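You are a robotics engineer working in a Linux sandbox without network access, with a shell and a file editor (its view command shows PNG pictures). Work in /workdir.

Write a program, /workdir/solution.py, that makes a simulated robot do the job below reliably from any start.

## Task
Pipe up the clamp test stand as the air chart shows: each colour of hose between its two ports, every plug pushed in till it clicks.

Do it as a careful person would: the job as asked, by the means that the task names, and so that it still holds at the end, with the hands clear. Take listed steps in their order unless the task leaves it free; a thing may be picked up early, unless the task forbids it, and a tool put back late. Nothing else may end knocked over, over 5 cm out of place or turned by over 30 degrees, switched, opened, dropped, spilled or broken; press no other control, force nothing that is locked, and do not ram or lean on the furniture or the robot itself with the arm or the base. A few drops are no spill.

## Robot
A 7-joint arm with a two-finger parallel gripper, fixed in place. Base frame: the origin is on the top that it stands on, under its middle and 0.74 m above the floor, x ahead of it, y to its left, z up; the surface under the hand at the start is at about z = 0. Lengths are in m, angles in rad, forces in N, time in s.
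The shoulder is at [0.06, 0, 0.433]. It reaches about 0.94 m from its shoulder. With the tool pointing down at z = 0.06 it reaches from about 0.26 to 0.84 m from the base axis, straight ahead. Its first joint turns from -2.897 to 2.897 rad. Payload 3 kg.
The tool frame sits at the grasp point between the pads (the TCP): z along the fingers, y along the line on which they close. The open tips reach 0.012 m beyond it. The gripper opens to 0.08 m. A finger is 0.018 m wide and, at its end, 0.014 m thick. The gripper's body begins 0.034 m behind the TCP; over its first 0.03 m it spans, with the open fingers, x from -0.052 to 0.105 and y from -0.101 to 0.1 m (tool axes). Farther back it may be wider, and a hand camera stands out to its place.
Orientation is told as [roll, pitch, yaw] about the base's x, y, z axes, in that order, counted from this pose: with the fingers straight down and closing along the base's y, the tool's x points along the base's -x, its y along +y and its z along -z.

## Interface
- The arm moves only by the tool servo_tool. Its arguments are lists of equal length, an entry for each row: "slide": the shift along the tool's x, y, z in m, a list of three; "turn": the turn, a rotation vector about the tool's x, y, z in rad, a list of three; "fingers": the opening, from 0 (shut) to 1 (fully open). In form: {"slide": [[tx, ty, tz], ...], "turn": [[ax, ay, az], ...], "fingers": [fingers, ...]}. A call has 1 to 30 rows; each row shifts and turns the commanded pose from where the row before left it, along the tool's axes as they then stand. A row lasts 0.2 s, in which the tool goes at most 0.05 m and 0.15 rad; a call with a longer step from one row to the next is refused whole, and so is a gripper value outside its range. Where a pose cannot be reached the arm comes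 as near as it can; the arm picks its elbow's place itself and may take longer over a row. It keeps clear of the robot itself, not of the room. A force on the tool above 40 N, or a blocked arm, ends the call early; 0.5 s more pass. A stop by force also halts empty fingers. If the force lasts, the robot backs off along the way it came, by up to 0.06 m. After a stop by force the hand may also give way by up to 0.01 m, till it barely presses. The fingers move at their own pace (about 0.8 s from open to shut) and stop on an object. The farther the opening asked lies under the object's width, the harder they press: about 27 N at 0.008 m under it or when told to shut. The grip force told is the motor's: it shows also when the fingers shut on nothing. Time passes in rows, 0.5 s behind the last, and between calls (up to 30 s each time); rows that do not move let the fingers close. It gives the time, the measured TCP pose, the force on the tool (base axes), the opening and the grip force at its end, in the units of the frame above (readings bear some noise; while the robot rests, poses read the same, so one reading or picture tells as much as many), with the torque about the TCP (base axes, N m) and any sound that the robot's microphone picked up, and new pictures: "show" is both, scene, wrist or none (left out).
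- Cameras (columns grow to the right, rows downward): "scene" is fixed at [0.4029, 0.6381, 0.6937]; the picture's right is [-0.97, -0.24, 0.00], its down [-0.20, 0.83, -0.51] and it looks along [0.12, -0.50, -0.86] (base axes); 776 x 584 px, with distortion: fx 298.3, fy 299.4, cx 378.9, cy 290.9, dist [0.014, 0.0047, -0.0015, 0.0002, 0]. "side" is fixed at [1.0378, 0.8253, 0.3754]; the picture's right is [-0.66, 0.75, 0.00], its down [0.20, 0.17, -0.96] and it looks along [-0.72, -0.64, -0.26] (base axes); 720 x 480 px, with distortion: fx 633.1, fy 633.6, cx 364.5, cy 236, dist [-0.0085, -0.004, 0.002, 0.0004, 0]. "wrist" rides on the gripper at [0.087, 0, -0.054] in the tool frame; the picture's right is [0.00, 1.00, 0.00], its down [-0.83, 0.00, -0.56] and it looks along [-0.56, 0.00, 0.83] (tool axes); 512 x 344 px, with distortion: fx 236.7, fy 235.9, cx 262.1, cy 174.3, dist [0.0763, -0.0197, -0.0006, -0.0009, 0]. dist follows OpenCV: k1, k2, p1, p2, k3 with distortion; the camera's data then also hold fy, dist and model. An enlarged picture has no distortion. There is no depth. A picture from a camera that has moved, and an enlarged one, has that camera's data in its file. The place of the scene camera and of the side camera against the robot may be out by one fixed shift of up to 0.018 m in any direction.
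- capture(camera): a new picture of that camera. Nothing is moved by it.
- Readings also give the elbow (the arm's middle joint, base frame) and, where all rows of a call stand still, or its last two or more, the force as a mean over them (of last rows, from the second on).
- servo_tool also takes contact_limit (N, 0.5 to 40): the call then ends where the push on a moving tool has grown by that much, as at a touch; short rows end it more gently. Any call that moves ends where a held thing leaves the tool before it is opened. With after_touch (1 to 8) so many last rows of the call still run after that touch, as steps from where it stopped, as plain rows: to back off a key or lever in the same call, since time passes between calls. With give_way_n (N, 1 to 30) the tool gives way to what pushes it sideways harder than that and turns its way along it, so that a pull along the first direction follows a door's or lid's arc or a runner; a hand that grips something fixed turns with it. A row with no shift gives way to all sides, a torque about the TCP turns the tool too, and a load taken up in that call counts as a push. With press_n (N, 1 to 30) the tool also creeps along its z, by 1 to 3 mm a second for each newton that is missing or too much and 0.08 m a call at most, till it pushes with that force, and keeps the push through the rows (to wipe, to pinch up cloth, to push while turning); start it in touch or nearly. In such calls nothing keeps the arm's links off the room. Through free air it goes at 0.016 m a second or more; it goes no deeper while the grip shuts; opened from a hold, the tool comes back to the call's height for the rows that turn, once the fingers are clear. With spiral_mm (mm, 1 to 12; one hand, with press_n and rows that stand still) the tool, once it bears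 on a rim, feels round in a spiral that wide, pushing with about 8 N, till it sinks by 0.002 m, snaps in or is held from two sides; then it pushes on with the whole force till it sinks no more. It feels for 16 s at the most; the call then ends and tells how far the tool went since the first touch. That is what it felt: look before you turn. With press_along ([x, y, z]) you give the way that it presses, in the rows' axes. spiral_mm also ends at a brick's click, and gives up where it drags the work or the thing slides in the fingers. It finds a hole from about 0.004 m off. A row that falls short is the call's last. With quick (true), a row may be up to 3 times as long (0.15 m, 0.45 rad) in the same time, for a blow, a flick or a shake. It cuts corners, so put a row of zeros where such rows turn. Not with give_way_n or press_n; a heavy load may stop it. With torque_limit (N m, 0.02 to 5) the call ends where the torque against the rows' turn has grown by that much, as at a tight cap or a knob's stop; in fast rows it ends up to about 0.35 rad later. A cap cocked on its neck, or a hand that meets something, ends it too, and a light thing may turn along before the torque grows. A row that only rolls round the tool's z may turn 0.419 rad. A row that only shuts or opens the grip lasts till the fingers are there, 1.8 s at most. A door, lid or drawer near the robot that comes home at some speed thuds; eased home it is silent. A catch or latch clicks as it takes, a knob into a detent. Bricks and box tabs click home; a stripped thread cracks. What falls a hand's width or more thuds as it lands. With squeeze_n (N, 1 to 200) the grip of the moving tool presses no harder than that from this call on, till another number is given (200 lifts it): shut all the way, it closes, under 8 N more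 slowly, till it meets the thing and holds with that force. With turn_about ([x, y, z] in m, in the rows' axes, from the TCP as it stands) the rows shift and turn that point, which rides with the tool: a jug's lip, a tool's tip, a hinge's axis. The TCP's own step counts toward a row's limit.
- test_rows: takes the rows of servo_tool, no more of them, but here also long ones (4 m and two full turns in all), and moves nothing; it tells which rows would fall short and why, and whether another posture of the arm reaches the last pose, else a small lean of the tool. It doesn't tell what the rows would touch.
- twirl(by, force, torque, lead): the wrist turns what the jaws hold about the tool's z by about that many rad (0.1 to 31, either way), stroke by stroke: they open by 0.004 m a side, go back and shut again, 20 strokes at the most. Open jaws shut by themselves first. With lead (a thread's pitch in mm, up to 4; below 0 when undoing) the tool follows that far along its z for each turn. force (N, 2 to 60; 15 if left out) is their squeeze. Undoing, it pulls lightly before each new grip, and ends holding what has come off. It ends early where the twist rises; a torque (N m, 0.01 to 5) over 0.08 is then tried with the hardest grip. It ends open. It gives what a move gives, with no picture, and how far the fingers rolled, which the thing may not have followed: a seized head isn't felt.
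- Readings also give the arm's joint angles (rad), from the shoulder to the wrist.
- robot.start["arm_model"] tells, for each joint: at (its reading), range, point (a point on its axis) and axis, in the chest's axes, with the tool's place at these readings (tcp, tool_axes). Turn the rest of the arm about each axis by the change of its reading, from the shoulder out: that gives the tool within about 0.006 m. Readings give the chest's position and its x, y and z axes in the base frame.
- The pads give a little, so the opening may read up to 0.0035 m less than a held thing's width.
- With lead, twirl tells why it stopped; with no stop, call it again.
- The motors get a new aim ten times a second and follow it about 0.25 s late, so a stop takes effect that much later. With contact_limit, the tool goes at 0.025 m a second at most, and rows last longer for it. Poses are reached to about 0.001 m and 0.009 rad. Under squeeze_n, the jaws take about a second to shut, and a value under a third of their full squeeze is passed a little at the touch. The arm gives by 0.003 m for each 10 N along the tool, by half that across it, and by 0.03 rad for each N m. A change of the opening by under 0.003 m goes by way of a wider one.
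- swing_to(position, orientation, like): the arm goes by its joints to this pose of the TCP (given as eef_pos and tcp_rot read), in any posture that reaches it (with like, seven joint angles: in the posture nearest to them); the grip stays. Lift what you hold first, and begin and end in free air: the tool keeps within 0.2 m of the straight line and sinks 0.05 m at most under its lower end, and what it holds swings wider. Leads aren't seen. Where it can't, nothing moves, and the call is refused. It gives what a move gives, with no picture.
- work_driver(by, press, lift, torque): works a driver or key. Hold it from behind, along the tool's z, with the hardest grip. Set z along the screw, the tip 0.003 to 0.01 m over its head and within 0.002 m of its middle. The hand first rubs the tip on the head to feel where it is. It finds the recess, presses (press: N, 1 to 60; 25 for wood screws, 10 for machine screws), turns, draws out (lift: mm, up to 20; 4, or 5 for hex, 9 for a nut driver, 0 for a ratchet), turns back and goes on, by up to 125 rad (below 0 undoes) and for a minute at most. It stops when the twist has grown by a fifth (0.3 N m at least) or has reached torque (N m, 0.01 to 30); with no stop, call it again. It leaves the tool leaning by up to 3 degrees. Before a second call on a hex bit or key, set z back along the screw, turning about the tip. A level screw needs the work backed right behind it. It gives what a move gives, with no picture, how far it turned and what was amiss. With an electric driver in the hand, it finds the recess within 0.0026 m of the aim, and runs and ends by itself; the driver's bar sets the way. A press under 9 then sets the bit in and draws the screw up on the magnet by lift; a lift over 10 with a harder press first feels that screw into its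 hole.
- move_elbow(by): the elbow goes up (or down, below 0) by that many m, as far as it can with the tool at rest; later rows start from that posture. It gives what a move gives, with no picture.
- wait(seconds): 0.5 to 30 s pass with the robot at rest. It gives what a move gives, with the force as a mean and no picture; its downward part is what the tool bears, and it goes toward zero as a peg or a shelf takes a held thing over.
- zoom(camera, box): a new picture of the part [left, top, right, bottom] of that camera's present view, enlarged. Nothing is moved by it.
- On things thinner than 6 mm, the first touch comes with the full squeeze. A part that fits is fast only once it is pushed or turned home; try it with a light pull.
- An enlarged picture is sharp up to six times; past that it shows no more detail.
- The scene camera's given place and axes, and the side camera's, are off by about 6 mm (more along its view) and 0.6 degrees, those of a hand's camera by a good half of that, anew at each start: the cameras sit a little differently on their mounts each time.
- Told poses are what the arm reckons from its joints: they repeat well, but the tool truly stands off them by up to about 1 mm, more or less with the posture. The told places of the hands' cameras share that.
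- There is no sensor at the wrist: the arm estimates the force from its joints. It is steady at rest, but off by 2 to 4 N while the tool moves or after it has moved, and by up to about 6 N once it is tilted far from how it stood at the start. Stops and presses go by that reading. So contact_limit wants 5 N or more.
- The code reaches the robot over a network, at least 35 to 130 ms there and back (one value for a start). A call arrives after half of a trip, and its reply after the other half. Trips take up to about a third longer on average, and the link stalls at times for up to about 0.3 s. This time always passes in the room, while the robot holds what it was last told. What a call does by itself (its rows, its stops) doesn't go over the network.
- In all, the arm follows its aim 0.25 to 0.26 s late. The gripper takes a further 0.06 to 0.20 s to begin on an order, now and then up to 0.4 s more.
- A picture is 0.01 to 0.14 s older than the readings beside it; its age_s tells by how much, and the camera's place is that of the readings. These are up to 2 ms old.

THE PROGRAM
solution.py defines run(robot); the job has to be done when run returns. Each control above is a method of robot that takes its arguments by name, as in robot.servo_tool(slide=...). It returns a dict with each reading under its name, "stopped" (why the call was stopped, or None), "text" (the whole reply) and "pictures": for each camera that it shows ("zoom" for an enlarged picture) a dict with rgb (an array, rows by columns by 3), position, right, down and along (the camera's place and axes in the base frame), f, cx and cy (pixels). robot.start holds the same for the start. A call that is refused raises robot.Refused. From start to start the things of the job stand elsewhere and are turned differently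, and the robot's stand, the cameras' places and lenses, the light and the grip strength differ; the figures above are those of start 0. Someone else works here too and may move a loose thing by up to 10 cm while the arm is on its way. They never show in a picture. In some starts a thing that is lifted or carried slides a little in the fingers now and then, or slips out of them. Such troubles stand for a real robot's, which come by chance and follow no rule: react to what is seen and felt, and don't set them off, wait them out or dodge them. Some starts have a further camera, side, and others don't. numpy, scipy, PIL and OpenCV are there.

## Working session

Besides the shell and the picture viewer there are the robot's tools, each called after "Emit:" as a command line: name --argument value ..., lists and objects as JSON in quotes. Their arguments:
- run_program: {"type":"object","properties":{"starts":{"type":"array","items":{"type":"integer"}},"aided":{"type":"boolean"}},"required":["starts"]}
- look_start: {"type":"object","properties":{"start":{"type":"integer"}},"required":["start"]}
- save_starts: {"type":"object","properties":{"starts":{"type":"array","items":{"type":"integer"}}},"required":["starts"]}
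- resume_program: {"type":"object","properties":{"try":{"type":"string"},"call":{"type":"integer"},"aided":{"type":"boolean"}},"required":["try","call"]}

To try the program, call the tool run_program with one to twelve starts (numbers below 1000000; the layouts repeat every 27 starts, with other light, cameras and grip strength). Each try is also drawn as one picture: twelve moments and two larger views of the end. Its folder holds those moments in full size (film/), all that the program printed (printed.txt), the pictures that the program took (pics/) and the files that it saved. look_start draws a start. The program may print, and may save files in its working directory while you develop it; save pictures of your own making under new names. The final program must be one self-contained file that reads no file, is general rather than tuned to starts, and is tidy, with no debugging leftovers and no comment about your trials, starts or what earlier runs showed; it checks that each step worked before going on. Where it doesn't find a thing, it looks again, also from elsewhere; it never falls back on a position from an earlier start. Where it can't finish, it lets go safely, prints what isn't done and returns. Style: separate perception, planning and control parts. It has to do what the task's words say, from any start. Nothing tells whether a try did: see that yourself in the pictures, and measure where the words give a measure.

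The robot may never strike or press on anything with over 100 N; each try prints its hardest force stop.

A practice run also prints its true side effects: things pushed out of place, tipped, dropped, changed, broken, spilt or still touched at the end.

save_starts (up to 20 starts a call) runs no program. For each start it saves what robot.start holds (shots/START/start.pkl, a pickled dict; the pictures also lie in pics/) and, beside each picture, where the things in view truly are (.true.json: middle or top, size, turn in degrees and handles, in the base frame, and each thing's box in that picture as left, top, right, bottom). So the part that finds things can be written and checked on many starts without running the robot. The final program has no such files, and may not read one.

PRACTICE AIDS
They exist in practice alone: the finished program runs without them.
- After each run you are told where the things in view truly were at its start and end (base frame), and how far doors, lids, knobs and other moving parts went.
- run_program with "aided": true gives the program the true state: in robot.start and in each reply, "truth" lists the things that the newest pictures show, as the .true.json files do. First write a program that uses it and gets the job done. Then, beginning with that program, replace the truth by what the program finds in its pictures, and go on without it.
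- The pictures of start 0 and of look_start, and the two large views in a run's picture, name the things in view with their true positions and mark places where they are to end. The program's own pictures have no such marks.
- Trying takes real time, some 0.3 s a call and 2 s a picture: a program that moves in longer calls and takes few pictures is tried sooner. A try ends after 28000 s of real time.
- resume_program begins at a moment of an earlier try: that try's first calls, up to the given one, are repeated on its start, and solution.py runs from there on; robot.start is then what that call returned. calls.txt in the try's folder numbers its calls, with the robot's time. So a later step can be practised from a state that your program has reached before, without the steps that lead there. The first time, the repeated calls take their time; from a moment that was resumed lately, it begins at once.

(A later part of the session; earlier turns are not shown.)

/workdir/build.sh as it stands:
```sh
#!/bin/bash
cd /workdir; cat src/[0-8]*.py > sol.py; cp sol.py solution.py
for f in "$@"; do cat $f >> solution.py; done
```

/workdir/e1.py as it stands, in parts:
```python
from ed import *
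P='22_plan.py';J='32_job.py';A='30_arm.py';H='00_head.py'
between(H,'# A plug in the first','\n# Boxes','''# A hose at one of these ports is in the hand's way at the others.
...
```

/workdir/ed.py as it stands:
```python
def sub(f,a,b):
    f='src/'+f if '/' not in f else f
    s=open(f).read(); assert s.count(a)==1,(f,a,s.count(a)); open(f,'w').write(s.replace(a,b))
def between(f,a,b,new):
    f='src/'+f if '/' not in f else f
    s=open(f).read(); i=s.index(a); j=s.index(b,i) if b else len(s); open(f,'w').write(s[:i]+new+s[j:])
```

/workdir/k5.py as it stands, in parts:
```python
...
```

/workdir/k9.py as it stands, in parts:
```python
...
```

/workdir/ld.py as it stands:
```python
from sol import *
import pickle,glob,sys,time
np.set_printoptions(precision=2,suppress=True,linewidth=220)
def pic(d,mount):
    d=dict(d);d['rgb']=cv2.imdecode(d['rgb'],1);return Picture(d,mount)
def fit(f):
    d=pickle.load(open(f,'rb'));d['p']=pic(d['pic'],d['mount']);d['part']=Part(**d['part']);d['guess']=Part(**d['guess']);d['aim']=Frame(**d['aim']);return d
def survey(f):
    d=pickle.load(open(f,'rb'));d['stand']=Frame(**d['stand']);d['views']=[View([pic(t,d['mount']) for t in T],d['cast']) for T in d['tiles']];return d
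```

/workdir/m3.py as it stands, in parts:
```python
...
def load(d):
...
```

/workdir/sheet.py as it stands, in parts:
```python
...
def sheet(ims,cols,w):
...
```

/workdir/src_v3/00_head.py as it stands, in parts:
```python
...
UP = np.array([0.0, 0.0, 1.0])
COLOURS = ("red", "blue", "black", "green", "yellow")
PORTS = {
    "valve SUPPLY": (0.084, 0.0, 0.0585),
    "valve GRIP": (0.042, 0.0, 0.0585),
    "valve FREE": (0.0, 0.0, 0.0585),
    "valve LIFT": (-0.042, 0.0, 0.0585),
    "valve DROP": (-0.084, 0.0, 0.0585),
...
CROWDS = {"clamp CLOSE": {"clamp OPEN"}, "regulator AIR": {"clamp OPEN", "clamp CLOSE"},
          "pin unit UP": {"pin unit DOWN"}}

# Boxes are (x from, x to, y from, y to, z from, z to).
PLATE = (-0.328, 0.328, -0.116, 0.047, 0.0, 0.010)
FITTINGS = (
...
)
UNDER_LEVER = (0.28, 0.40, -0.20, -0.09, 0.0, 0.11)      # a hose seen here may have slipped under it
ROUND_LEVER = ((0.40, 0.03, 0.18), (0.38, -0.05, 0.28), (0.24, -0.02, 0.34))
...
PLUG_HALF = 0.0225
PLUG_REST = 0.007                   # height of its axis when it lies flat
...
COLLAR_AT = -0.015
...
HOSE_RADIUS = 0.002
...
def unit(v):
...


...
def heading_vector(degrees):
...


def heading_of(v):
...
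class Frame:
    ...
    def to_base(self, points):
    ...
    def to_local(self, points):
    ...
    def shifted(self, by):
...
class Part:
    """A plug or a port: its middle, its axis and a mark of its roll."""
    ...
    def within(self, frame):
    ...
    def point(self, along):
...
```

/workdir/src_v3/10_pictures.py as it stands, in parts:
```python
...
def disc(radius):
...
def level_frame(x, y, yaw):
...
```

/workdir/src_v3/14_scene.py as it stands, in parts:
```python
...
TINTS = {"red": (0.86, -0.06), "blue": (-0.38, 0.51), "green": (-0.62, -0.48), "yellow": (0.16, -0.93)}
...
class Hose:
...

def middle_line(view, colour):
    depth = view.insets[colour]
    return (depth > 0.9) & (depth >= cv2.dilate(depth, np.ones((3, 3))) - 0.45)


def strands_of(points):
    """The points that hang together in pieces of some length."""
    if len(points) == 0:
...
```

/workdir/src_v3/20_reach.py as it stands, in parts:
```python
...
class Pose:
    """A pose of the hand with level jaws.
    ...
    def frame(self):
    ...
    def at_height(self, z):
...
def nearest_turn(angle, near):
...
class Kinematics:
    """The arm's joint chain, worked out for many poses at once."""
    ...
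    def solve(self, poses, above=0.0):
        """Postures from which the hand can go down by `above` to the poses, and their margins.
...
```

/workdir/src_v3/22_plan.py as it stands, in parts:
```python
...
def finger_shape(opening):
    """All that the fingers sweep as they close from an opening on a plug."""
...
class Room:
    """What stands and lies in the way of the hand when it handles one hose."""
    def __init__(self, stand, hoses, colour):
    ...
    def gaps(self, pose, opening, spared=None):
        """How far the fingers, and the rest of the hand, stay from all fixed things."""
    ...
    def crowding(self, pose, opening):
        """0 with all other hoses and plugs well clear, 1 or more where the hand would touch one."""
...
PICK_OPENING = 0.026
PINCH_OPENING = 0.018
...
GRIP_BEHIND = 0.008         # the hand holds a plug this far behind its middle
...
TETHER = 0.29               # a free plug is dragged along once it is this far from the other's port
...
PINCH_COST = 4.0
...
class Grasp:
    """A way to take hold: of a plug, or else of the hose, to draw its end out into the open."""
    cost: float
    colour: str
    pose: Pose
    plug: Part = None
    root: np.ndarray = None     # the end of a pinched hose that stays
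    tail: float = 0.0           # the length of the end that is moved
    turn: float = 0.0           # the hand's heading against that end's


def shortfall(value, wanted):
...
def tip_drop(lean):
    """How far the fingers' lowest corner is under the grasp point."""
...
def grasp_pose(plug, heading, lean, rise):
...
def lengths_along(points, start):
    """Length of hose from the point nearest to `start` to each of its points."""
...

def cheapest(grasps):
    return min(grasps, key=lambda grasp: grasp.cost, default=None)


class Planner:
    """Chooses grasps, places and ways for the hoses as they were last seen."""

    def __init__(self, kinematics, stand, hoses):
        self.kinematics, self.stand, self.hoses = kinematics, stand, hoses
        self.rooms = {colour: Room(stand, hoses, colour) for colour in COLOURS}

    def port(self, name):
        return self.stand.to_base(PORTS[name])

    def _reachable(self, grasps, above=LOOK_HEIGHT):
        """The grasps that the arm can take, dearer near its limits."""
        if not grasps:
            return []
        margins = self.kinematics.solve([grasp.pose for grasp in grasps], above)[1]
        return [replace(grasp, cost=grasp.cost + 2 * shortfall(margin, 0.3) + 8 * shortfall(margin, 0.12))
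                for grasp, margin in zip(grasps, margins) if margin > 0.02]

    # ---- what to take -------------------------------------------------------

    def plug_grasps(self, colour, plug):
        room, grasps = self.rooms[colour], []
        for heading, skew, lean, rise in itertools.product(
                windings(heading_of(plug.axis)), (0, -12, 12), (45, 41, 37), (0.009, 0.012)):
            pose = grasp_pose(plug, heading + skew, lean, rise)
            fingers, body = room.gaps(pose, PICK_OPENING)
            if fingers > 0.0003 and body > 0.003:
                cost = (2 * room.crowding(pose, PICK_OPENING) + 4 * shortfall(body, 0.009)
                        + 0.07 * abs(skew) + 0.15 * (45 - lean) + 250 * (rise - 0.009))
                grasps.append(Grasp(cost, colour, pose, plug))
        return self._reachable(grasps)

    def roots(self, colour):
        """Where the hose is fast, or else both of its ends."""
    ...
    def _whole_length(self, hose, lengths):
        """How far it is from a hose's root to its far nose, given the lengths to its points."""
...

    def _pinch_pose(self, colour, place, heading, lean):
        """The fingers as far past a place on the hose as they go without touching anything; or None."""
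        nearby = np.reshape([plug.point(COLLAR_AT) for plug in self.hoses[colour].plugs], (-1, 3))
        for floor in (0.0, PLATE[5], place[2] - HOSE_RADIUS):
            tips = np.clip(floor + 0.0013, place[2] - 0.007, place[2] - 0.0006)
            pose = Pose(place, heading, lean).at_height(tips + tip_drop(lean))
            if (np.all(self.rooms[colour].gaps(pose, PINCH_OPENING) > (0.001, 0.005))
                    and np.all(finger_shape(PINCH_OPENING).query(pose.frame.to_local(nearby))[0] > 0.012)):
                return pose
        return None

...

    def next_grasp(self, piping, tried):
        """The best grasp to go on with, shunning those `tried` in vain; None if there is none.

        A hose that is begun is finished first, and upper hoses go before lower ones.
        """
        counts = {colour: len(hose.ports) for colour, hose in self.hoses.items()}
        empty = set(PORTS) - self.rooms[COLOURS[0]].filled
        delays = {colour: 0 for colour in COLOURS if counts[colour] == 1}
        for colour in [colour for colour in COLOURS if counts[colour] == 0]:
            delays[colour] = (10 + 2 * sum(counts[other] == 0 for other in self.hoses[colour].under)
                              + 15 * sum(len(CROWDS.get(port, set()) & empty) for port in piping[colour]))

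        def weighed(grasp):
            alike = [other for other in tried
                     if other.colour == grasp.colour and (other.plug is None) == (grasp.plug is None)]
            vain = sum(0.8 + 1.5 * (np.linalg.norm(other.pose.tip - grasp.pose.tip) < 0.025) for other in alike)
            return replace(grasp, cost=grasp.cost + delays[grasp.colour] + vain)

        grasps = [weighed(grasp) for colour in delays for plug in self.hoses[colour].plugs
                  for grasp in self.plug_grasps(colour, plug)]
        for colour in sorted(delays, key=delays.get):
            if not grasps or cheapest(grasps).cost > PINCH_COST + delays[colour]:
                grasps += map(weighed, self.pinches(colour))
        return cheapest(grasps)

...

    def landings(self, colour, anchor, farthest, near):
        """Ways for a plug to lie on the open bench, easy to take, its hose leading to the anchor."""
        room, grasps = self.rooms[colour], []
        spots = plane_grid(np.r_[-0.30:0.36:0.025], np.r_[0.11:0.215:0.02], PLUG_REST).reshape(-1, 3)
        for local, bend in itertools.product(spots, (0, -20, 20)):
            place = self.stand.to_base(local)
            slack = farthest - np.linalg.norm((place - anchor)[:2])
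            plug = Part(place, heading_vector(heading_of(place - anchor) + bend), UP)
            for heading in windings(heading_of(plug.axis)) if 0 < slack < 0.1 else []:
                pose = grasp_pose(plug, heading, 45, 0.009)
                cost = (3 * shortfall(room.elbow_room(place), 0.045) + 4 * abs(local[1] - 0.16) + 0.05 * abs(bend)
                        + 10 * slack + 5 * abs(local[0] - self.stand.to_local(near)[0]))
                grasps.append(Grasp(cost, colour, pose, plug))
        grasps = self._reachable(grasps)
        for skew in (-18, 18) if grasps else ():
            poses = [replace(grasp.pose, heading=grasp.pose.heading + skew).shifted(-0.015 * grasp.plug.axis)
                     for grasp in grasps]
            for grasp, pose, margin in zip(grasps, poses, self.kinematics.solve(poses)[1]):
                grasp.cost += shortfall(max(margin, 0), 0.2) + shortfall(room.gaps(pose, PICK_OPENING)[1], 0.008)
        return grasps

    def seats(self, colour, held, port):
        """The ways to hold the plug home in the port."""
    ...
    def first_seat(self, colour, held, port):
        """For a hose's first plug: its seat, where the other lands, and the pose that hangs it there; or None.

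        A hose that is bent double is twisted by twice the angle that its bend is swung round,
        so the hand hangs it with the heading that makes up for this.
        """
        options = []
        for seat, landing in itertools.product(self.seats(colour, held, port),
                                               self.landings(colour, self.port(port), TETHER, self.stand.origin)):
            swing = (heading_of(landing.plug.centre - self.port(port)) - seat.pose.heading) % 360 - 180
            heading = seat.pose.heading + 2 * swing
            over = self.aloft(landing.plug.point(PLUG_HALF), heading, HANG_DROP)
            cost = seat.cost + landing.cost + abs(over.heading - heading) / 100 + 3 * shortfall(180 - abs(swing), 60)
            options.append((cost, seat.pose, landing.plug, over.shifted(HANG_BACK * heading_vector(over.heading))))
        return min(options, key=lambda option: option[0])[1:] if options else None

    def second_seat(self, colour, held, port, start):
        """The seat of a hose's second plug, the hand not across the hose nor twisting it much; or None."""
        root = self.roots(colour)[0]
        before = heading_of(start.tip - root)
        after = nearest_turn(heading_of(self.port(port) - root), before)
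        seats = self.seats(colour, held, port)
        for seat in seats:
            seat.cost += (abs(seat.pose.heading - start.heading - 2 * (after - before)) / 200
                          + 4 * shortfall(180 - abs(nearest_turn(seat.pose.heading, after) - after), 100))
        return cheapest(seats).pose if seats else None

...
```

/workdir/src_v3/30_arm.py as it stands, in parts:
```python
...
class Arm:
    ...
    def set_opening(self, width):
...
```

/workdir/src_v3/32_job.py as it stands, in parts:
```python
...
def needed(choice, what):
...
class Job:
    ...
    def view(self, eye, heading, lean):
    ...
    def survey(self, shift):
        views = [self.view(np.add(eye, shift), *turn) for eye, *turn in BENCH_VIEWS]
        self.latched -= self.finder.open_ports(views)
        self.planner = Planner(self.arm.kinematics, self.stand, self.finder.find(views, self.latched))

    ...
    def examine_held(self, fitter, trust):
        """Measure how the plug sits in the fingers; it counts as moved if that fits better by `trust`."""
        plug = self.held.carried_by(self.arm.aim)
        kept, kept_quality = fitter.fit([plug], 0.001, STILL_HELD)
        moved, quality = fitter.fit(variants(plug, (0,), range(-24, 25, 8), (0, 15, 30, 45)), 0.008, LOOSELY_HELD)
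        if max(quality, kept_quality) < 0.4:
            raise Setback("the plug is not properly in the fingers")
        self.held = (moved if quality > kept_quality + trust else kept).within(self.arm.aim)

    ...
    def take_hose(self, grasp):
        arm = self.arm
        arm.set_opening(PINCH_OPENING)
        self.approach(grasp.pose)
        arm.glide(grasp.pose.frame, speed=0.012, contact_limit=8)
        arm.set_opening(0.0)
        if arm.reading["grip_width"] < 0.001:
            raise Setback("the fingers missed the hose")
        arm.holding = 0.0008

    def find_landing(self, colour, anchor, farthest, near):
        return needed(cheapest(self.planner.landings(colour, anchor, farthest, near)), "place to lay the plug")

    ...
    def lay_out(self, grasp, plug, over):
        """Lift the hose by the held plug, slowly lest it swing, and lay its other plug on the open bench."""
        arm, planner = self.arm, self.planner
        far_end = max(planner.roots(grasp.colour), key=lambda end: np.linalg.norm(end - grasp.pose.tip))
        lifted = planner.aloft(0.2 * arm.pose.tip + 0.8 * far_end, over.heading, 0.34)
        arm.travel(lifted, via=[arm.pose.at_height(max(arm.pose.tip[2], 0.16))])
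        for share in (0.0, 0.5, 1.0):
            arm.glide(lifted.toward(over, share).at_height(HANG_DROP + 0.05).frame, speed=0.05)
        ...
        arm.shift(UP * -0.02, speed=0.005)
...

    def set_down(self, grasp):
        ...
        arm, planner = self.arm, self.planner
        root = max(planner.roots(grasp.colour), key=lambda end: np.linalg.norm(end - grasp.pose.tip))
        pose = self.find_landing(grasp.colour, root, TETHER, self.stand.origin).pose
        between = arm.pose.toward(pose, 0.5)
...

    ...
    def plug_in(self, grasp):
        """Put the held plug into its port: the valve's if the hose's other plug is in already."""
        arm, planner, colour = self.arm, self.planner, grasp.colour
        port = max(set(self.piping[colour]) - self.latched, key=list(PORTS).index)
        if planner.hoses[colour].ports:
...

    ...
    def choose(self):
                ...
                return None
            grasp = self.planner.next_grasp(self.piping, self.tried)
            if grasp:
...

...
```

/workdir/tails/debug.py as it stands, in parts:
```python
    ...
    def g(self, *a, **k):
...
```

View /workdir/v/a.png

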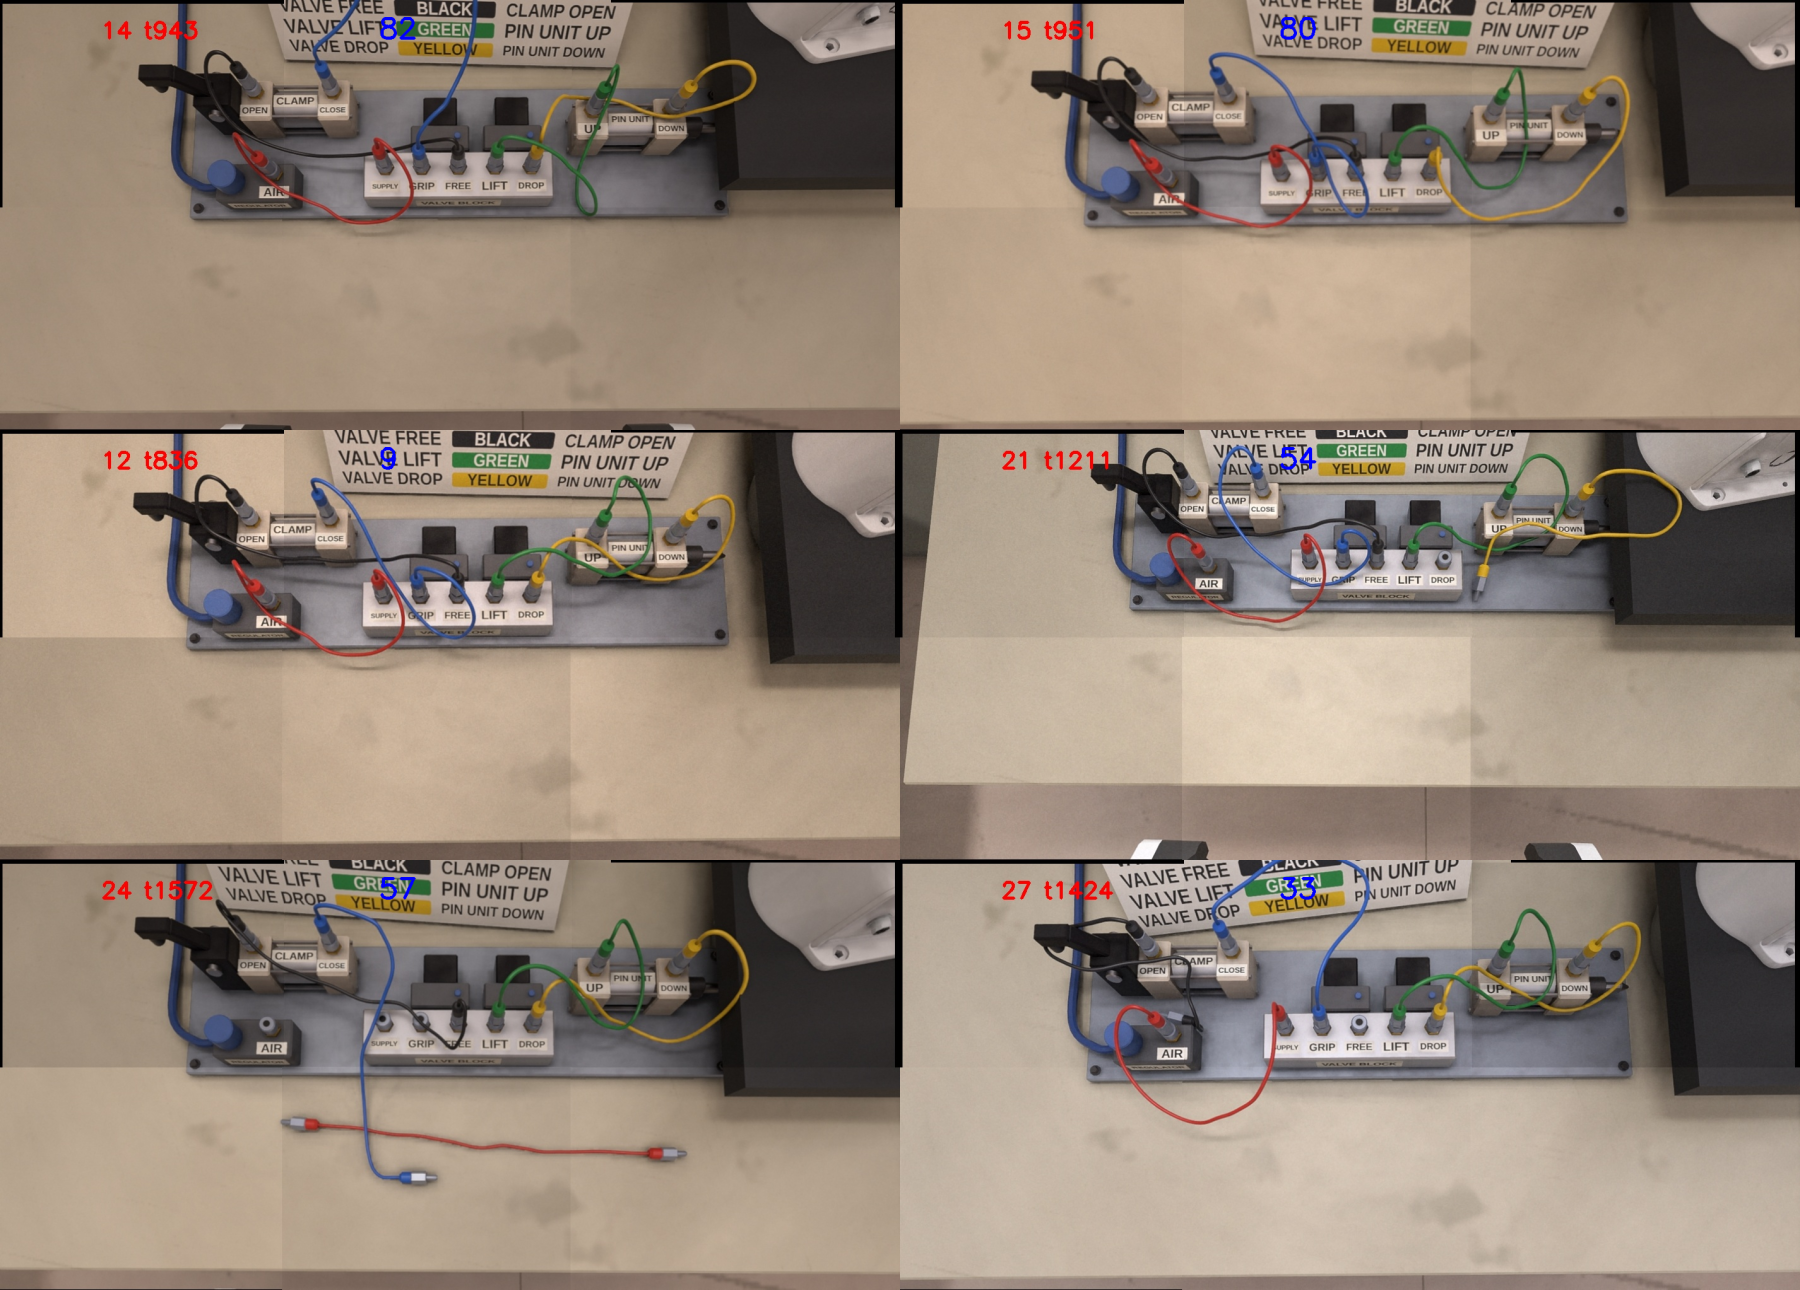

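```bash
cd /workdir && ./build.sh && python k9.py && python k5.py
```

```text
(0.43, 0.128)
red 0 64:9.1 72:1.6 80:0.5 88:0.4 96:0.6 104:1.1 112:1.3 120:1.0 128:0.6 136:0.1 144:0.0 152:1.6 348:1.6 392:0.0 400:0.0 408:0.0 416:1.3 424:2.9 432:0.2 440:0.0 448:0.3 456:0.8 464:1.4 472:1.7 480:1.6 488:1.1
red 1 64:9.1 72:2.1 80:1.6 88:2.2 388:2.8 396:0.0 404:0.0 412:0.1 420:2.7 428:1.1 436:0.8 444:1.5 452:2.9
blue 0 64:5.9 72:2.2 80:1.3 88:0.5 96:0.6 104:1.1 112:1.3 120:1.0 128:0.6 136:0.1 144:0.3 152:2.1 348:0.3 356:0.3 364:0.7 380:1.5 388:0.1 396:0.0 404:0.1 412:0.6 420:1.0 428:1.3 436:1.1 444:0.6 452:0.4 460:0.9 468:1.3 476:1.3 484:0.9
blue 1 88:2.8 448:2.7
black 0 60:7.9 68:3.2 76:1.7 84:0.9 92:0.5 100:0.9 108:1.2 116:1.2 124:0.8 132:0.3 140:0.2 148:0.8 360:3.4 392:0.3 400:0.2 408:0.3 416:0.8 424:1.2 432:1.2 440:0.9 448:0.4 456:0.6 464:1.1 472:1.3 480:1.0 488:0.6
black 1 88:2.9 448:2.7
green 0 64:6.1 72:3.2 80:1.7 88:1.0 96:1.0 104:1.4 112:1.4 120:1.0 128:0.6 136:0.1 144:2.1 388:0.8 396:0.2 404:0.1 412:0.6 420:1.0 428:1.3 436:1.1 444:0.6 452:0.4 460:0.9 468:1.2 476:1.2 484:0.8
green 1 88:3.3 448:2.7
yellow 0 76:7.6 84:5.8 92:4.4 100:3.2 108:1.9 116:0.8 124:0.3 132:0.2 140:0.2 148:0.8 388:0.8 396:0.2 404:0.1 412:0.6 420:1.0 428:1.3 436:1.1 444:0.6 452:0.2 460:0.0 468:0.0 476:0.0 484:0.0
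yellow 1 88:7.5 96:5.2 104:3.4 112:1.8 120:0.7 128:0.1 136:1.5 452:2.0 460:1.1 468:0.7 476:0.3 484:0.0
(0.48, 0.178)
red 0 76:4.2 84:0.9 92:0.7 100:0.9 108:1.2 116:1.2 124:0.8 132:0.3 140:0.0 148:0.0 344:2.4 388:1.5 396:0.0 404:0.0 412:0.1 420:2.7 428:1.1 436:0.1 444:0.4 452:0.9 460:1.8 468:3.6 476:5.9 484:7.7
red 1 76:5.1 84:2.3 92:3.1 392:0.5 400:0.0 408:0.0 416:1.3 424:2.9 432:0.7 440:1.3 448:2.4
blue 0 72:6.8 80:2.1 88:0.8 96:0.7 104:1.1 112:1.3 120:1.0 128:0.6 136:0.1 144:0.2 152:0.8 348:0.3 356:0.3 364:0.7 380:1.5 388:0.1 396:0.0 404:0.1 412:0.6 420:1.0 428:1.3 436:1.1 444:0.7 452:0.6 460:1.2 468:1.8 476:2.0 484:2.0
blue 1 88:3.2 448:2.8
black 0 72:5.6 80:1.8 88:0.8 96:0.7 104:1.1 112:1.3 120:1.0 128:0.6 136:0.1 144:0.2 152:0.9 388:0.8 396:0.2 404:0.1 412:0.6 420:1.0 428:1.3 436:1.1 444:0.6 452:0.4 460:1.0 468:1.4 476:1.5 484:1.1
black 1 88:3.1 448:2.7
green 0 68:8.2 76:3.1 84:1.3 92:0.8 100:1.1 108:1.3 116:1.2 124:0.8 132:0.3 140:0.5 340:2.9 392:0.3 400:0.2 408:0.3 416:0.8 424:1.2 432:1.2 440:0.9 448:0.4 456:0.6 464:1.1 472:1.3 480:1.1 488:0.6
green 1 88:3.3 448:2.7
yellow 0 72:7.6 80:4.0 88:1.9 96:1.0 104:0.7 112:0.5 120:0.3 128:0.0 136:0.0 144:0.0 152:0.4 160:3.9 392:0.3 400:0.2 408:0.3 416:0.8 424:1.2 432:1.2 440:0.9 448:0.4 456:0.1 464:0.0 472:0.0 480:0.0 488:0.0
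yellow 1 88:4.3 96:2.4 104:1.5 112:1.0 120:0.4 128:0.0 136:1.2 452:2.0 460:1.1 468:0.7 476:0.3 484:0.0
(0.43, 0.078)
   black seat 148.0 [0.12] B [0.2  0.19] D97 HL397 [0.44 0.36] pick 97 0.0 2nd 136.0 t1.7
   blue seat 388.0 [0.37] B [0.05 0.17] D110 HL192 [0.58 0.47] pick 110 0.0 2nd 400.0 t2.2
   yellow seat 392.0 [0.11] B [-0.15  0.21] D91 HL133 [0.27 0.13] pick 91 0.0 2nd 112.0 t1.1
   red seat 144.0 [0.38] B [0.23 0.21] D86 HL389 [0.53 0.45] pick 86 0.0 2nd 412.0 t1.6
   green seat 416.0 [0.3] B [-0.12  0.21] D84 HL129 [0.25 0.17] pick 84 0.0 2nd 92.0 t2.0
(0.43, 0.128)
   black seat 152.0 [0.13] B [0.15 0.19] D107 HL403 [0.42 0.33] pick 107 0.0 2nd 136.0 t1.7
   blue seat 388.0 [0.37] B [0.05 0.17] D110 HL192 [0.67 0.54] pick 110 0.0 2nd 400.0 t2.0
   yellow seat 392.0 [0.16] B [-0.15  0.21] D91 HL137 [0.26 0.23] pick 91 0.0 2nd 128.0 t1.1
   red seat 144.0 [0.43] B [0.2  0.21] D93 HL401 [0.44 0.36] pick 93 0.0 2nd 412.0 t1.7
   green seat 416.0 [0.36] B [-0.17  0.21] D95 HL140 [0.28 0.2 ] pick 95 0.0 2nd 92.0 t2.0
(0.43, 0.178)
   black seat 152.0 [0.18] B [0.15 0.19] D107 HL407 [0.43 0.33] pick 107 0.0 2nd 136.0 t1.7
   blue seat 388.0 [0.37] B [0.05 0.17] D110 HL192 [0.78 0.63] pick 110 0.0 2nd 400.0 t2.3
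   yellow seat 392.0 [0.23] B [-0.22  0.21] D106 HL150 [0.28 0.23] pick 106 0.0 2nd 140.0 t1.5
   red seat 144.0 [0.36] B [0.2  0.21] D93 HL403 [0.46 0.37] pick 93 0.0 2nd 412.0 t1.6
   green seat 416.0 [0.43] B [-0.22  0.19] D106 HL156 [0.34 0.22] pick 94 0.9 2nd 448.0 t1.8
(0.48, 0.128)
   black seat 152.0 [0.22] B [0.15 0.19] D107 HL401 [0.44 0.36] pick 107 0.0 2nd 136.0 t1.7
   blue seat 388.0 [0.35] B [0.05 0.17] D110 HL192 [0.8  0.68] pick 110 0.0 2nd 400.0 t2.3
   yellow seat 392.0 [0.29] B [-0.2   0.21] D101 HL137 [0.26 0.25] pick 101 0.0 2nd 112.0 t1.4
   red seat 144.0 [0.4] B [0.2  0.21] D93 HL400 [0.44 0.36] pick 93 0.0 2nd 412.0 t2.0
   green seat 416.0 [0.49] B [-0.2   0.21] D100 HL144 [0.36 0.23] pick 100 0.0 2nd 92.0 t3.3
(0.48, 0.178)
   black seat 152.0 [0.23] B [0.18 0.19] D102 HL405 [0.43 0.34] pick 102 0.0 2nd 136.0 t2.4
   blue seat 388.0 [0.35] B [0.05 0.17] D110 HL192 [0.91 0.77] pick 110 0.0 2nd 400.0 t2.7
   yellow seat 392.0 [0.35] B [-0.2   0.21] D101 HL141 [0.26 0.36] pick 101 0.0 2nd 128.0 t1.8
   red seat 144.0 [0.32] B [0.2  0.21] D93 HL403 [0.46 0.37] pick 93 0.0 2nd 412.0 t2.1
   green seat 416.0 [0.49] B [-0.25  0.21] D110 HL163 [0.35 0.26] pick 110 0.0 2nd 92.0 t2.4
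```

```bash
cd /workdir && python - <<'E'
from ed import *
sub('00_head.py','''          "pin unit UP": {"pin unit DOWN"}}
''','''          "pin unit UP": {"pin unit DOWN"}}
# A hose keeps an arch behind the plug that it was hung by; from this port that would reach the robot.
FILLED_LAST = {"pin unit DOWN"}
''')
sub('00_head.py','UNDER_LEVER = (0.28, 0.40, -0.20, -0.09, 0.0, 0.11)      #','UNDER_LEVER = (0.285, 0.42, -0.20, -0.06, 0.0, 0.20)     #')
f='22_plan.py'
sub(f,'''    turn: float = 0.0           # the hand's heading against that end's
''','''    turn: float = 0.0           # the hand's heading against that end's
    opening: float = PICK_OPENING
''')
sub(f,'''def cheapest(grasps):''','''def winding_cost(root, start, seat):
    """For carrying the end of a rooted hose: how much it is twisted, wound round the hand or crossed by it."""
    before = nearest_turn(heading_of(start.tip - root), start.heading)
    after = nearest_turn(heading_of(seat.tip - root), before)
    return (abs(seat.heading - start.heading - 2 * (after - before)) / 200
            + (max(abs(seat.heading - after) - 150, 0) / 60) ** 2
            + 4 * shortfall(180 - abs(nearest_turn(seat.heading, after) - after), 100))


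def cheapest(grasps):''')
sub(f,'''    def __init__(self, kinematics, stand, hoses):
        self.kinematics, self.stand, self.hoses = kinematics, stand, hoses
        self.rooms = {colour: Room(stand, hoses, colour) for colour in COLOURS}

    def port(self, name):
        return self.stand.to_base(PORTS[name])
''','''    def __init__(self, kinematics, stand, piping, hoses):
        self.kinematics, self.stand, self.piping, self.hoses = kinematics, stand, piping, hoses
        self.rooms = {colour: Room(stand, hoses, colour) for colour in COLOURS}
        self.last_seats = lru_cache(self._last_seats)

    def port(self, name):
        return self.stand.to_base(PORTS[name])

    def ports_to_fill(self, colour):
        """The empty ports of a hose, in the order in which to fill them: as a rule, the valve's last."""
        return sorted(set(self.piping[colour]) - self.hoses[colour].ports,
                      key=lambda port: (port in FILLED_LAST, -list(PORTS).index(port)))
''')
sub(f,'''    # ---- what to take -------------------------------------------------------
''','''    def _last_seats(self, colour, lean):
        """The seats in a hose's last port for a plug that was taken with this lean."""
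        plug = Part(UP * PLUG_REST, heading_vector(0.0), UP)
        return self.seats(colour, plug.within(grasp_pose(plug, 0.0, lean, 0.009).frame), self.ports_to_fill(colour)[-1])

    def _onward_cost(self, colour, root, pose, lean):
        """How much dearer than need be the seat of a hose's second plug gets if it is taken so."""
        least = min((seat.cost + crossing_cost(root, seat.pose) for seat in self.last_seats(colour, 45)), default=0)
        return min([seat.cost + crossing_cost(root, seat.pose) + winding_cost(root, pose, seat.pose) - least
                    for seat in self.last_seats(colour, lean)] + [PINCH_COST + 1])

    # ---- what to take -------------------------------------------------------
''')
between(f,'def winding_cost','def cheapest','''def winding_cost(root, start, seat):
    """How much a rooted hose is twisted, or wound round the hand, as its end is carried to a seat."""
    before = nearest_turn(heading_of(start.tip - root), start.heading)
    after = nearest_turn(heading_of(seat.tip - root), before)
    return (abs(seat.heading - start.heading - 2 * (after - before)) / 200
            + (max(abs(seat.heading - after) - 150, 0) / 60) ** 2)


def crossing_cost(root, seat):
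    """How much the hand at a seat stands between the plug and the hose's root."""
    return 4 * shortfall(abs(nearest_turn(heading_of(root - seat.tip), seat.heading) - seat.heading), 100)


''')
sub(f,'''                        + 0.07 * abs(skew) + 0.15 * (45 - lean) + 250 * (rise - 0.009))
''','''                        + 0.07 * abs(skew) + 0.15 * (45 - lean) + 250 * (rise - 0.009))
                if self.hoses[colour].ports:
                    cost += self._onward_cost(colour, self.roots(colour)[0], pose, lean)
''')
between(f,'    def _pinch_pose','    def next_grasp','''    def far_end(self, colour, place):
        return max(self.roots(colour), key=lambda end: np.linalg.norm(end - place))

    def _holds(self, colour):
        """Places for a pinch on a hose and its plugs: (place, way to the free end, root, tail, opening)."""
        hose = self.hoses[colour]
        for plug in hose.plugs:
            yield (plug.point(-GRIP_BEHIND), plug.axis, self.far_end(colour, plug.centre),
                   PLUG_HALF + GRIP_BEHIND, PICK_OPENING)
        for root in self.roots(colour) if len(hose.points) else []:
            lengths = lengths_along(hose.points, root)
            tails = self._whole_length(hose, lengths) - lengths
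            for k in np.unique(lengths // 0.015, return_index=True)[1]:
                near = np.linalg.norm(hose.points - hose.points[k], axis=1) < 0.012
                if near.sum() >= 5 and 0.055 < tails[k] < (0.27 if hose.ports else 0.34):
                    way = unit((lengths[near] - lengths[near].mean()) @ hose.points[near] + 1e-12)
                    yield hose.points[near].mean(0), way, root, tails[k], PINCH_OPENING

    def _pinch_pose(self, colour, place, heading, lean, opening):
        """The fingers as far past a place on the hose as they go without touching anything else; or None."""
        collars = np.reshape([plug.point(COLLAR_AT) for plug in self.hoses[colour].plugs
                              if opening == PINCH_OPENING], (-1, 3))
        for floor in (0.0, PLATE[5], place[2] - HOSE_RADIUS):
            tips = np.clip(floor + 0.0013, place[2] - 0.007, place[2] - 0.0006)
            pose = Pose(place, heading, lean).at_height(tips + tip_drop(lean))
            if (np.all(self.rooms[colour].gaps(pose, opening) > (0.001, 0.005))
                    and np.all(finger_shape(opening).query(pose.frame.to_local(collars))[0] > 0.012)):
                return pose
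        return None

    def pinches(self, colour):
        """Ways to take a hose from above, just to move it: the nearer to a free end the better."""
        grasps = []
        for place, way, root, tail, opening in self._holds(colour):
            for turn, skew, lean in itertools.product((0, 180), (0, -30, 30) if opening == PINCH_OPENING else (0,), (0, 25)):
                heading = nearest_turn(heading_of(way) + turn + skew, 275)
                pose = abs(way[2]) < 0.8 and self._pinch_pose(colour, place, heading, lean, opening)
                if pose:
                    cost = (PINCH_COST + 10 * (tail - 0.03) + 3 * self.rooms[colour].crowding(pose, opening)
                            + 0.02 * lean + abs(skew) / 60 + 1.0 * (turn == 0))
                    grasps.append(Grasp(cost, colour, pose, None, root, tail, turn + skew, opening))
        return self._reachable(grasps)

''')
sub(f,'def next_grasp(self, piping, tried)','def next_grasp(self, tried)')
sub(f,'for port in piping[colour]','for port in self.piping[colour]')
sub(f,'''    def landings(self, colour, anchor, farthest, near):
        """Ways for a plug to lie on the open bench, easy to take, its hose leading to the anchor."""''','''    def landings(self, colour, anchor, farthest, near, rooted):
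        """Ways for a plug to lie on the open bench, easy to take, its hose leading to the anchor."""''')
sub(f,'''        grasps = self._reachable(grasps)
        for skew in''','''        grasps = self._reachable(grasps)
        for grasp in grasps if rooted else []:
            grasp.cost += self._onward_cost(colour, anchor, grasp.pose, 45)
        for skew in''')
sub(f,'self.landings(colour, self.port(port), TETHER, self.stand.origin)','self.landings(colour, self.port(port), TETHER, self.stand.origin, True)')
between(f,'''        before = heading_of(start.tip - root)
        after = nearest_turn(heading_of(self.port(port)''','''        return cheapest(seats).pose''','''        seats = self.seats(colour, held, port)
        for seat in seats:
            seat.cost += winding_cost(root, start, seat.pose) + crossing_cost(root, seat.pose)
''')
f='32_job.py'
sub(f,'Planner(self.arm.kinematics, self.stand, self.finder','Planner(self.arm.kinematics, self.stand, self.piping, self.finder')
sub(f,'kept_quality) < 0.4:','kept_quality) < 0.48:')
sub(f,'''        arm.set_opening(PINCH_OPENING)
''','''        arm.set_opening(grasp.opening)
''')
sub(f,'''        return needed(cheapest(self.planner.landings(colour, anchor, farthest, near)), "place to lay the plug")''','''        landings = self.planner.landings(colour, anchor, farthest, near, self.planner.hoses[colour].ports)
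        return needed(cheapest(landings), "place to lay the plug")''')
sub(f,'''        far_end = max(planner.roots(grasp.colour), key=lambda end: np.linalg.norm(end - grasp.pose.tip))
''','''        far_end = planner.far_end(grasp.colour, grasp.pose.tip)
''')
sub(f,'''        root = max(planner.roots(grasp.colour), key=lambda end: np.linalg.norm(end - grasp.pose.tip))
''','''        root = planner.far_end(grasp.colour, grasp.pose.tip)
''')
sub(f,'''        """Put the held plug into its port: the valve's if the hose's other plug is in already."""''','''        """Put the held plug into the next port of its hose."""''')
sub(f,'port = max(set(self.piping[colour]) - self.latched, key=list(PORTS).index)','port = planner.ports_to_fill(colour)[0]')
sub(f,'next_grasp(self.piping, self.tried)','next_grasp(self.tried)')
E
./build.sh
cat > k5.py <<'E'
from ld import *
K=Kinematics(pickle.load(open('shots/0/start.pkl','rb')))
held=Part(np.array([-.0007,0,.012]),unit(np.array([1.,0,1])),unit(np.array([1.,0,-1])))
PIP=dict(red=['valve SUPPLY','regulator AIR'],blue=['valve GRIP','clamp CLOSE'],black=['valve FREE','clamp OPEN'],green=['valve LIFT','pin unit UP'],yellow=['valve DROP','pin unit DOWN'])
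for o in ((.43,.078),(.43,.128),(.43,.178),(.48,.128),(.48,.178)):
  S=level_frame(*o,0);K.stand=S;print(o)
  for order in (('black','blue','yellow','red','green'),('yellow','green','black','blue','red')):
    H={c:Hose(np.array([[2.,2,0]]),[],set(),set()) for c in COLOURS}
    for c in order:
        P=Planner(K,S,PIP,H);t=time.time();a,b=P.ports_to_fill(c);p,plug,over=P.first_seat(c,held,a);t=time.time()-t
        q,m=K.solve([p],.024);mo=K.solve([over,over.shifted(-.08*plug.axis-.05*UP)],.05)[1]
        H[c].ports={a};P=Planner(K,S,PIP,H);g=cheapest(P.plug_grasps(c,plug))
        s=g and P.second_seat(c,held,b,g.pose);H[c].ports=set(PIP[c])
        print('  ',c,'seat',p.heading,m,'B',S.to_local(plug.centre)[:2],'D%.0f HL%.0f'%(heading_of(plug.axis),over.heading),mo,'pick',g and ('%.0f %.1f'%(g.pose.heading,g.cost)),'2nd',s and s.heading,'t%.1f'%t)
    print()
E
python k5.py
```

```text
(0.43, 0.078)
   black seat 148.0 [0.12] B [0.18 0.19] D102 HL398 [0.43 0.34] pick 102 0.4 2nd 136.0 t2.1
   blue seat 388.0 [0.37] B [0.05 0.17] D110 HL192 [0.58 0.47] pick 110 1.5 2nd 80.0 t2.8
   yellow seat 132.0 [0.21] B [-0.02  0.21] D74 HL377 [0.78 0.52] pick 74 0.8 2nd 392.0 t2.7
   red seat 400.0 [0.32] B [-0.02  0.17] D145 HL251 [0.38 0.41] pick 145 1.1 2nd 76.0 t2.1
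   green seat 416.0 [0.3] B [-0.12  0.21] D84 HL129 [0.25 0.17] pick 84 0.6 2nd 92.0 t3.0

   yellow seat 132.0 [0.21] B [-0.02  0.21] D74 HL377 [0.78 0.52] pick 74 0.8 2nd 392.0 t2.5
   green seat 416.0 [0.3] B [-0.12  0.21] D84 HL129 [0.25 0.17] pick 84 1.8 2nd 80.0 t3.1
   black seat 148.0 [0.12] B [0.18 0.19] D102 HL398 [0.43 0.34] pick 102 1.3 2nd 80.0 t2.4
   blue seat 388.0 [0.37] B [0.05 0.17] D110 HL192 [0.58 0.47] pick 110 1.5 2nd 80.0 t3.2
   red seat 400.0 [0.32] B [-0.02  0.17] D145 HL251 [0.38 0.41] pick 145 1.1 2nd 76.0 t2.1

(0.43, 0.128)
   black seat 152.0 [0.13] B [0.15 0.19] D107 HL403 [0.42 0.33] pick 107 0.4 2nd 136.0 t2.7
   blue seat 388.0 [0.37] B [0.05 0.17] D110 HL192 [0.67 0.54] pick 110 1.8 2nd 80.0 t2.8
   yellow seat 140.0 [0.21] B [-0.05  0.21] D81 HL382 [0.82 0.56] pick 81 0.8 2nd 392.0 t2.3
   red seat 400.0 [0.33] B [-0.02  0.17] D145 HL251 [0.46 0.48] pick 145 1.4 2nd 80.0 t2.5
   green seat 416.0 [0.36] B [-0.17  0.21] D95 HL140 [0.28 0.2 ] pick 95 1.1 2nd 92.0 t2.4

   yellow seat 140.0 [0.21] B [-0.05  0.21] D81 HL382 [0.82 0.56] pick 81 0.8 2nd 392.0 t3.4
   green seat 416.0 [0.36] B [-0.17  0.21] D95 HL140 [0.28 0.2 ] pick 95 2.4 2nd 80.0 t2.3
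   black seat 152.0 [0.13] B [0.15 0.19] D107 HL403 [0.42 0.33] pick 107 1.6 2nd 80.0 t2.3
   blue seat 388.0 [0.37] B [0.05 0.17] D110 HL192 [0.67 0.54] pick 110 1.8 2nd 80.0 t2.7
   red seat 400.0 [0.33] B [-0.02  0.17] D145 HL251 [0.46 0.48] pick 145 1.4 2nd 80.0 t2.4

(0.43, 0.178)
   black seat 152.0 [0.18] B [0.15 0.19] D107 HL407 [0.43 0.33] pick 107 0.4 2nd 136.0 t2.3
   blue seat 388.0 [0.37] B [0.05 0.17] D110 HL192 [0.78 0.63] pick 110 2.3 2nd 80.0 t3.4
   yellow seat 140.0 [0.2] B [-0.07  0.21] D88 HL395 [0.78 0.63] pick 88 0.9 2nd 392.0 t2.4
   red seat 400.0 [0.32] B [-0.02  0.17] D145 HL251 [0.56 0.56] pick 145 1.9 2nd 84.0 t2.6
   green seat 416.0 [0.43] B [-0.22  0.19] D106 HL156 [0.34 0.22] pick 94 3.5 2nd 92.0 t2.6

   yellow seat 404.0 [0.56] B [-0.1   0.21] D94 HL145 [0.4  0.42] pick 94 0.9 2nd 392.0 t2.9
   green seat 416.0 [0.43] B [-0.22  0.19] D106 HL156 [0.34 0.22] pick 94 5.8 2nd 88.0 t2.4
   black seat 152.0 [0.18] B [0.15 0.19] D107 HL407 [0.43 0.33] pick 107 2.3 2nd 84.0 t2.2
   blue seat 388.0 [0.37] B [0.05 0.17] D110 HL192 [0.78 0.63] pick 110 2.3 2nd 80.0 t2.8
   red seat 400.0 [0.32] B [-0.02  0.17] D145 HL251 [0.56 0.56] pick 145 1.9 2nd 84.0 t2.3

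(0.48, 0.128)
   black seat 152.0 [0.22] B [0.15 0.19] D107 HL401 [0.44 0.36] pick 107 0.4 2nd 136.0 t2.1
   blue seat 388.0 [0.35] B [0.05 0.17] D110 HL192 [0.8  0.68] pick 110 1.9 2nd 80.0 t3.0
   yellow seat 136.0 [0.31] B [-0.02  0.21] D74 HL373 [0.94 0.74] pick 74 2.0 2nd 420.0 t2.8
   red seat 144.0 [0.4] B [0.2  0.21] D93 HL400 [0.44 0.36] pick 93 1.8 2nd 80.0 t2.6
   green seat 416.0 [0.49] B [-0.2   0.21] D100 HL144 [0.36 0.23] pick 100 0.7 2nd 92.0 t3.2

   yellow seat 136.0 [0.31] B [-0.02  0.21] D74 HL373 [0.94 0.74] pick 74 2.0 2nd 420.0 t3.1
   green seat 416.0 [0.49] B [-0.2   0.21] D100 HL144 [0.36 0.23] pick 100 2.0 2nd 80.0 t2.9
   black seat 152.0 [0.22] B [0.15 0.19] D107 HL401 [0.44 0.36] pick 107 1.6 2nd 80.0 t2.4
   blue seat 388.0 [0.35] B [0.05 0.17] D110 HL192 [0.8  0.68] pick 110 1.9 2nd 80.0 t2.6
   red seat 144.0 [0.4] B [0.2  0.21] D93 HL400 [0.44 0.36] pick 93 1.8 2nd 80.0 t2.3

(0.48, 0.178)
   black seat 152.0 [0.23] B [0.15 0.19] D107 HL405 [0.43 0.35] pick 107 0.4 2nd 136.0 t3.1
   blue seat 388.0 [0.35] B [0.05 0.17] D110 HL192 [0.91 0.77] pick 110 2.4 2nd 84.0 t3.1
   yellow seat 144.0 [0.34] B [-0.05  0.21] D81 HL378 [0.96 0.79] pick 81 2.1 2nd 420.0 t4.8
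   red seat 144.0 [0.32] B [0.2  0.21] D93 HL403 [0.46 0.37] pick 93 2.3 2nd 84.0 t2.6
   green seat 416.0 [0.49] B [-0.22  0.21] D105 HL154 [0.42 0.3 ] pick 105 1.1 2nd 92.0 t3.0

   yellow seat 144.0 [0.34] B [-0.05  0.21] D81 HL378 [0.96 0.79] pick 81 2.1 2nd 420.0 t4.2
   green seat 416.0 [0.49] B [-0.22  0.21] D105 HL154 [0.42 0.3 ] pick 105 2.7 2nd 80.0 t2.9
   black seat 152.0 [0.23] B [0.15 0.19] D107 HL405 [0.43 0.35] pick 107 2.1 2nd 80.0 t2.7
   blue seat 388.0 [0.35] B [0.05 0.17] D110 HL192 [0.91 0.77] pick 110 2.4 2nd 84.0 t4.1
   red seat 144.0 [0.32] B [0.2  0.21] D93 HL403 [0.46 0.37] pick 93 2.3 2nd 84.0 t2.5
```

```bash
cd /workdir && diff -rq src src_v3; grep -n "FILLED_LAST\|_onward_cost\|winding_cost" src/*.py; ls runs | tail -3
```

```text
Files src/00_head.py and src_v3/00_head.py differ
Files src/22_plan.py and src_v3/22_plan.py differ
Files src/32_job.py and src_v3/32_job.py differ
src/00_head.py:49:FILLED_LAST = {"pin unit DOWN"}
src/22_plan.py:136:def winding_cost(root, start, seat):
src/22_plan.py:167:                      key=lambda port: (port in FILLED_LAST, -list(PORTS).index(port)))
src/22_plan.py:182:    def _onward_cost(self, colour, root, pose, lean):
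src/22_plan.py:185:        return min([seat.cost + crossing_cost(root, seat.pose) + winding_cost(root, pose, seat.pose) - least
src/22_plan.py:200:                    cost += self._onward_cost(colour, self.roots(colour)[0], pose, lean)
src/22_plan.py:308:            grasp.cost += self._onward_cost(colour, anchor, grasp.pose, 45)
src/22_plan.py:349:            seat.cost += winding_cost(root, start, seat.pose) + crossing_cost(root, seat.pose)
018_start80
018_start82
018_start9
```

```bash
cd /workdir && python - <<'E'
from ed import *
sub('14_scene.py','''def middle_line(view, colour):
    depth = view.insets[colour]
    return (depth > 0.9) & (depth >= cv2.dilate(depth, np.ones((3, 3))) - 0.45)
''','''def middle_line(view, colour):
    """The ridges of a colour's patches, but for broad ones such as the chart's labels."""
    depth = view.insets[colour]
    filled = cv2.morphologyEx(view.masks[colour], cv2.MORPH_CLOSE, disc(5))
    broad = cv2.dilate(cv2.erode(filled, disc(13)), disc(19)) * (colour in TINTS)
    return (depth > 0.9) & (depth >= cv2.dilate(depth, np.ones((3, 3))) - 0.45) & (broad == 0)
''')
E
./build.sh; cat > t17.py <<'E'
from ld import *
from sheet import sheet
ims=[]
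for f in sys.argv[1:]:
    d=survey('runs/%s.pkl'%f)
    for v in d['views'][::2]:
        im=v.rgb[:,:,::-1].astype(np.uint8).copy()
        for c in TINTS: im[cv2.dilate(middle_line(v,c).astype(np.uint8),np.ones((2,2)))>0]=(255,0,255)
        ims.append(im[:450])
cv2.imwrite('v/a.png',sheet(ims,1,1400))
E
python t17.py 018_start54/s06 018_start33/s20
```

```text
(no output)
```

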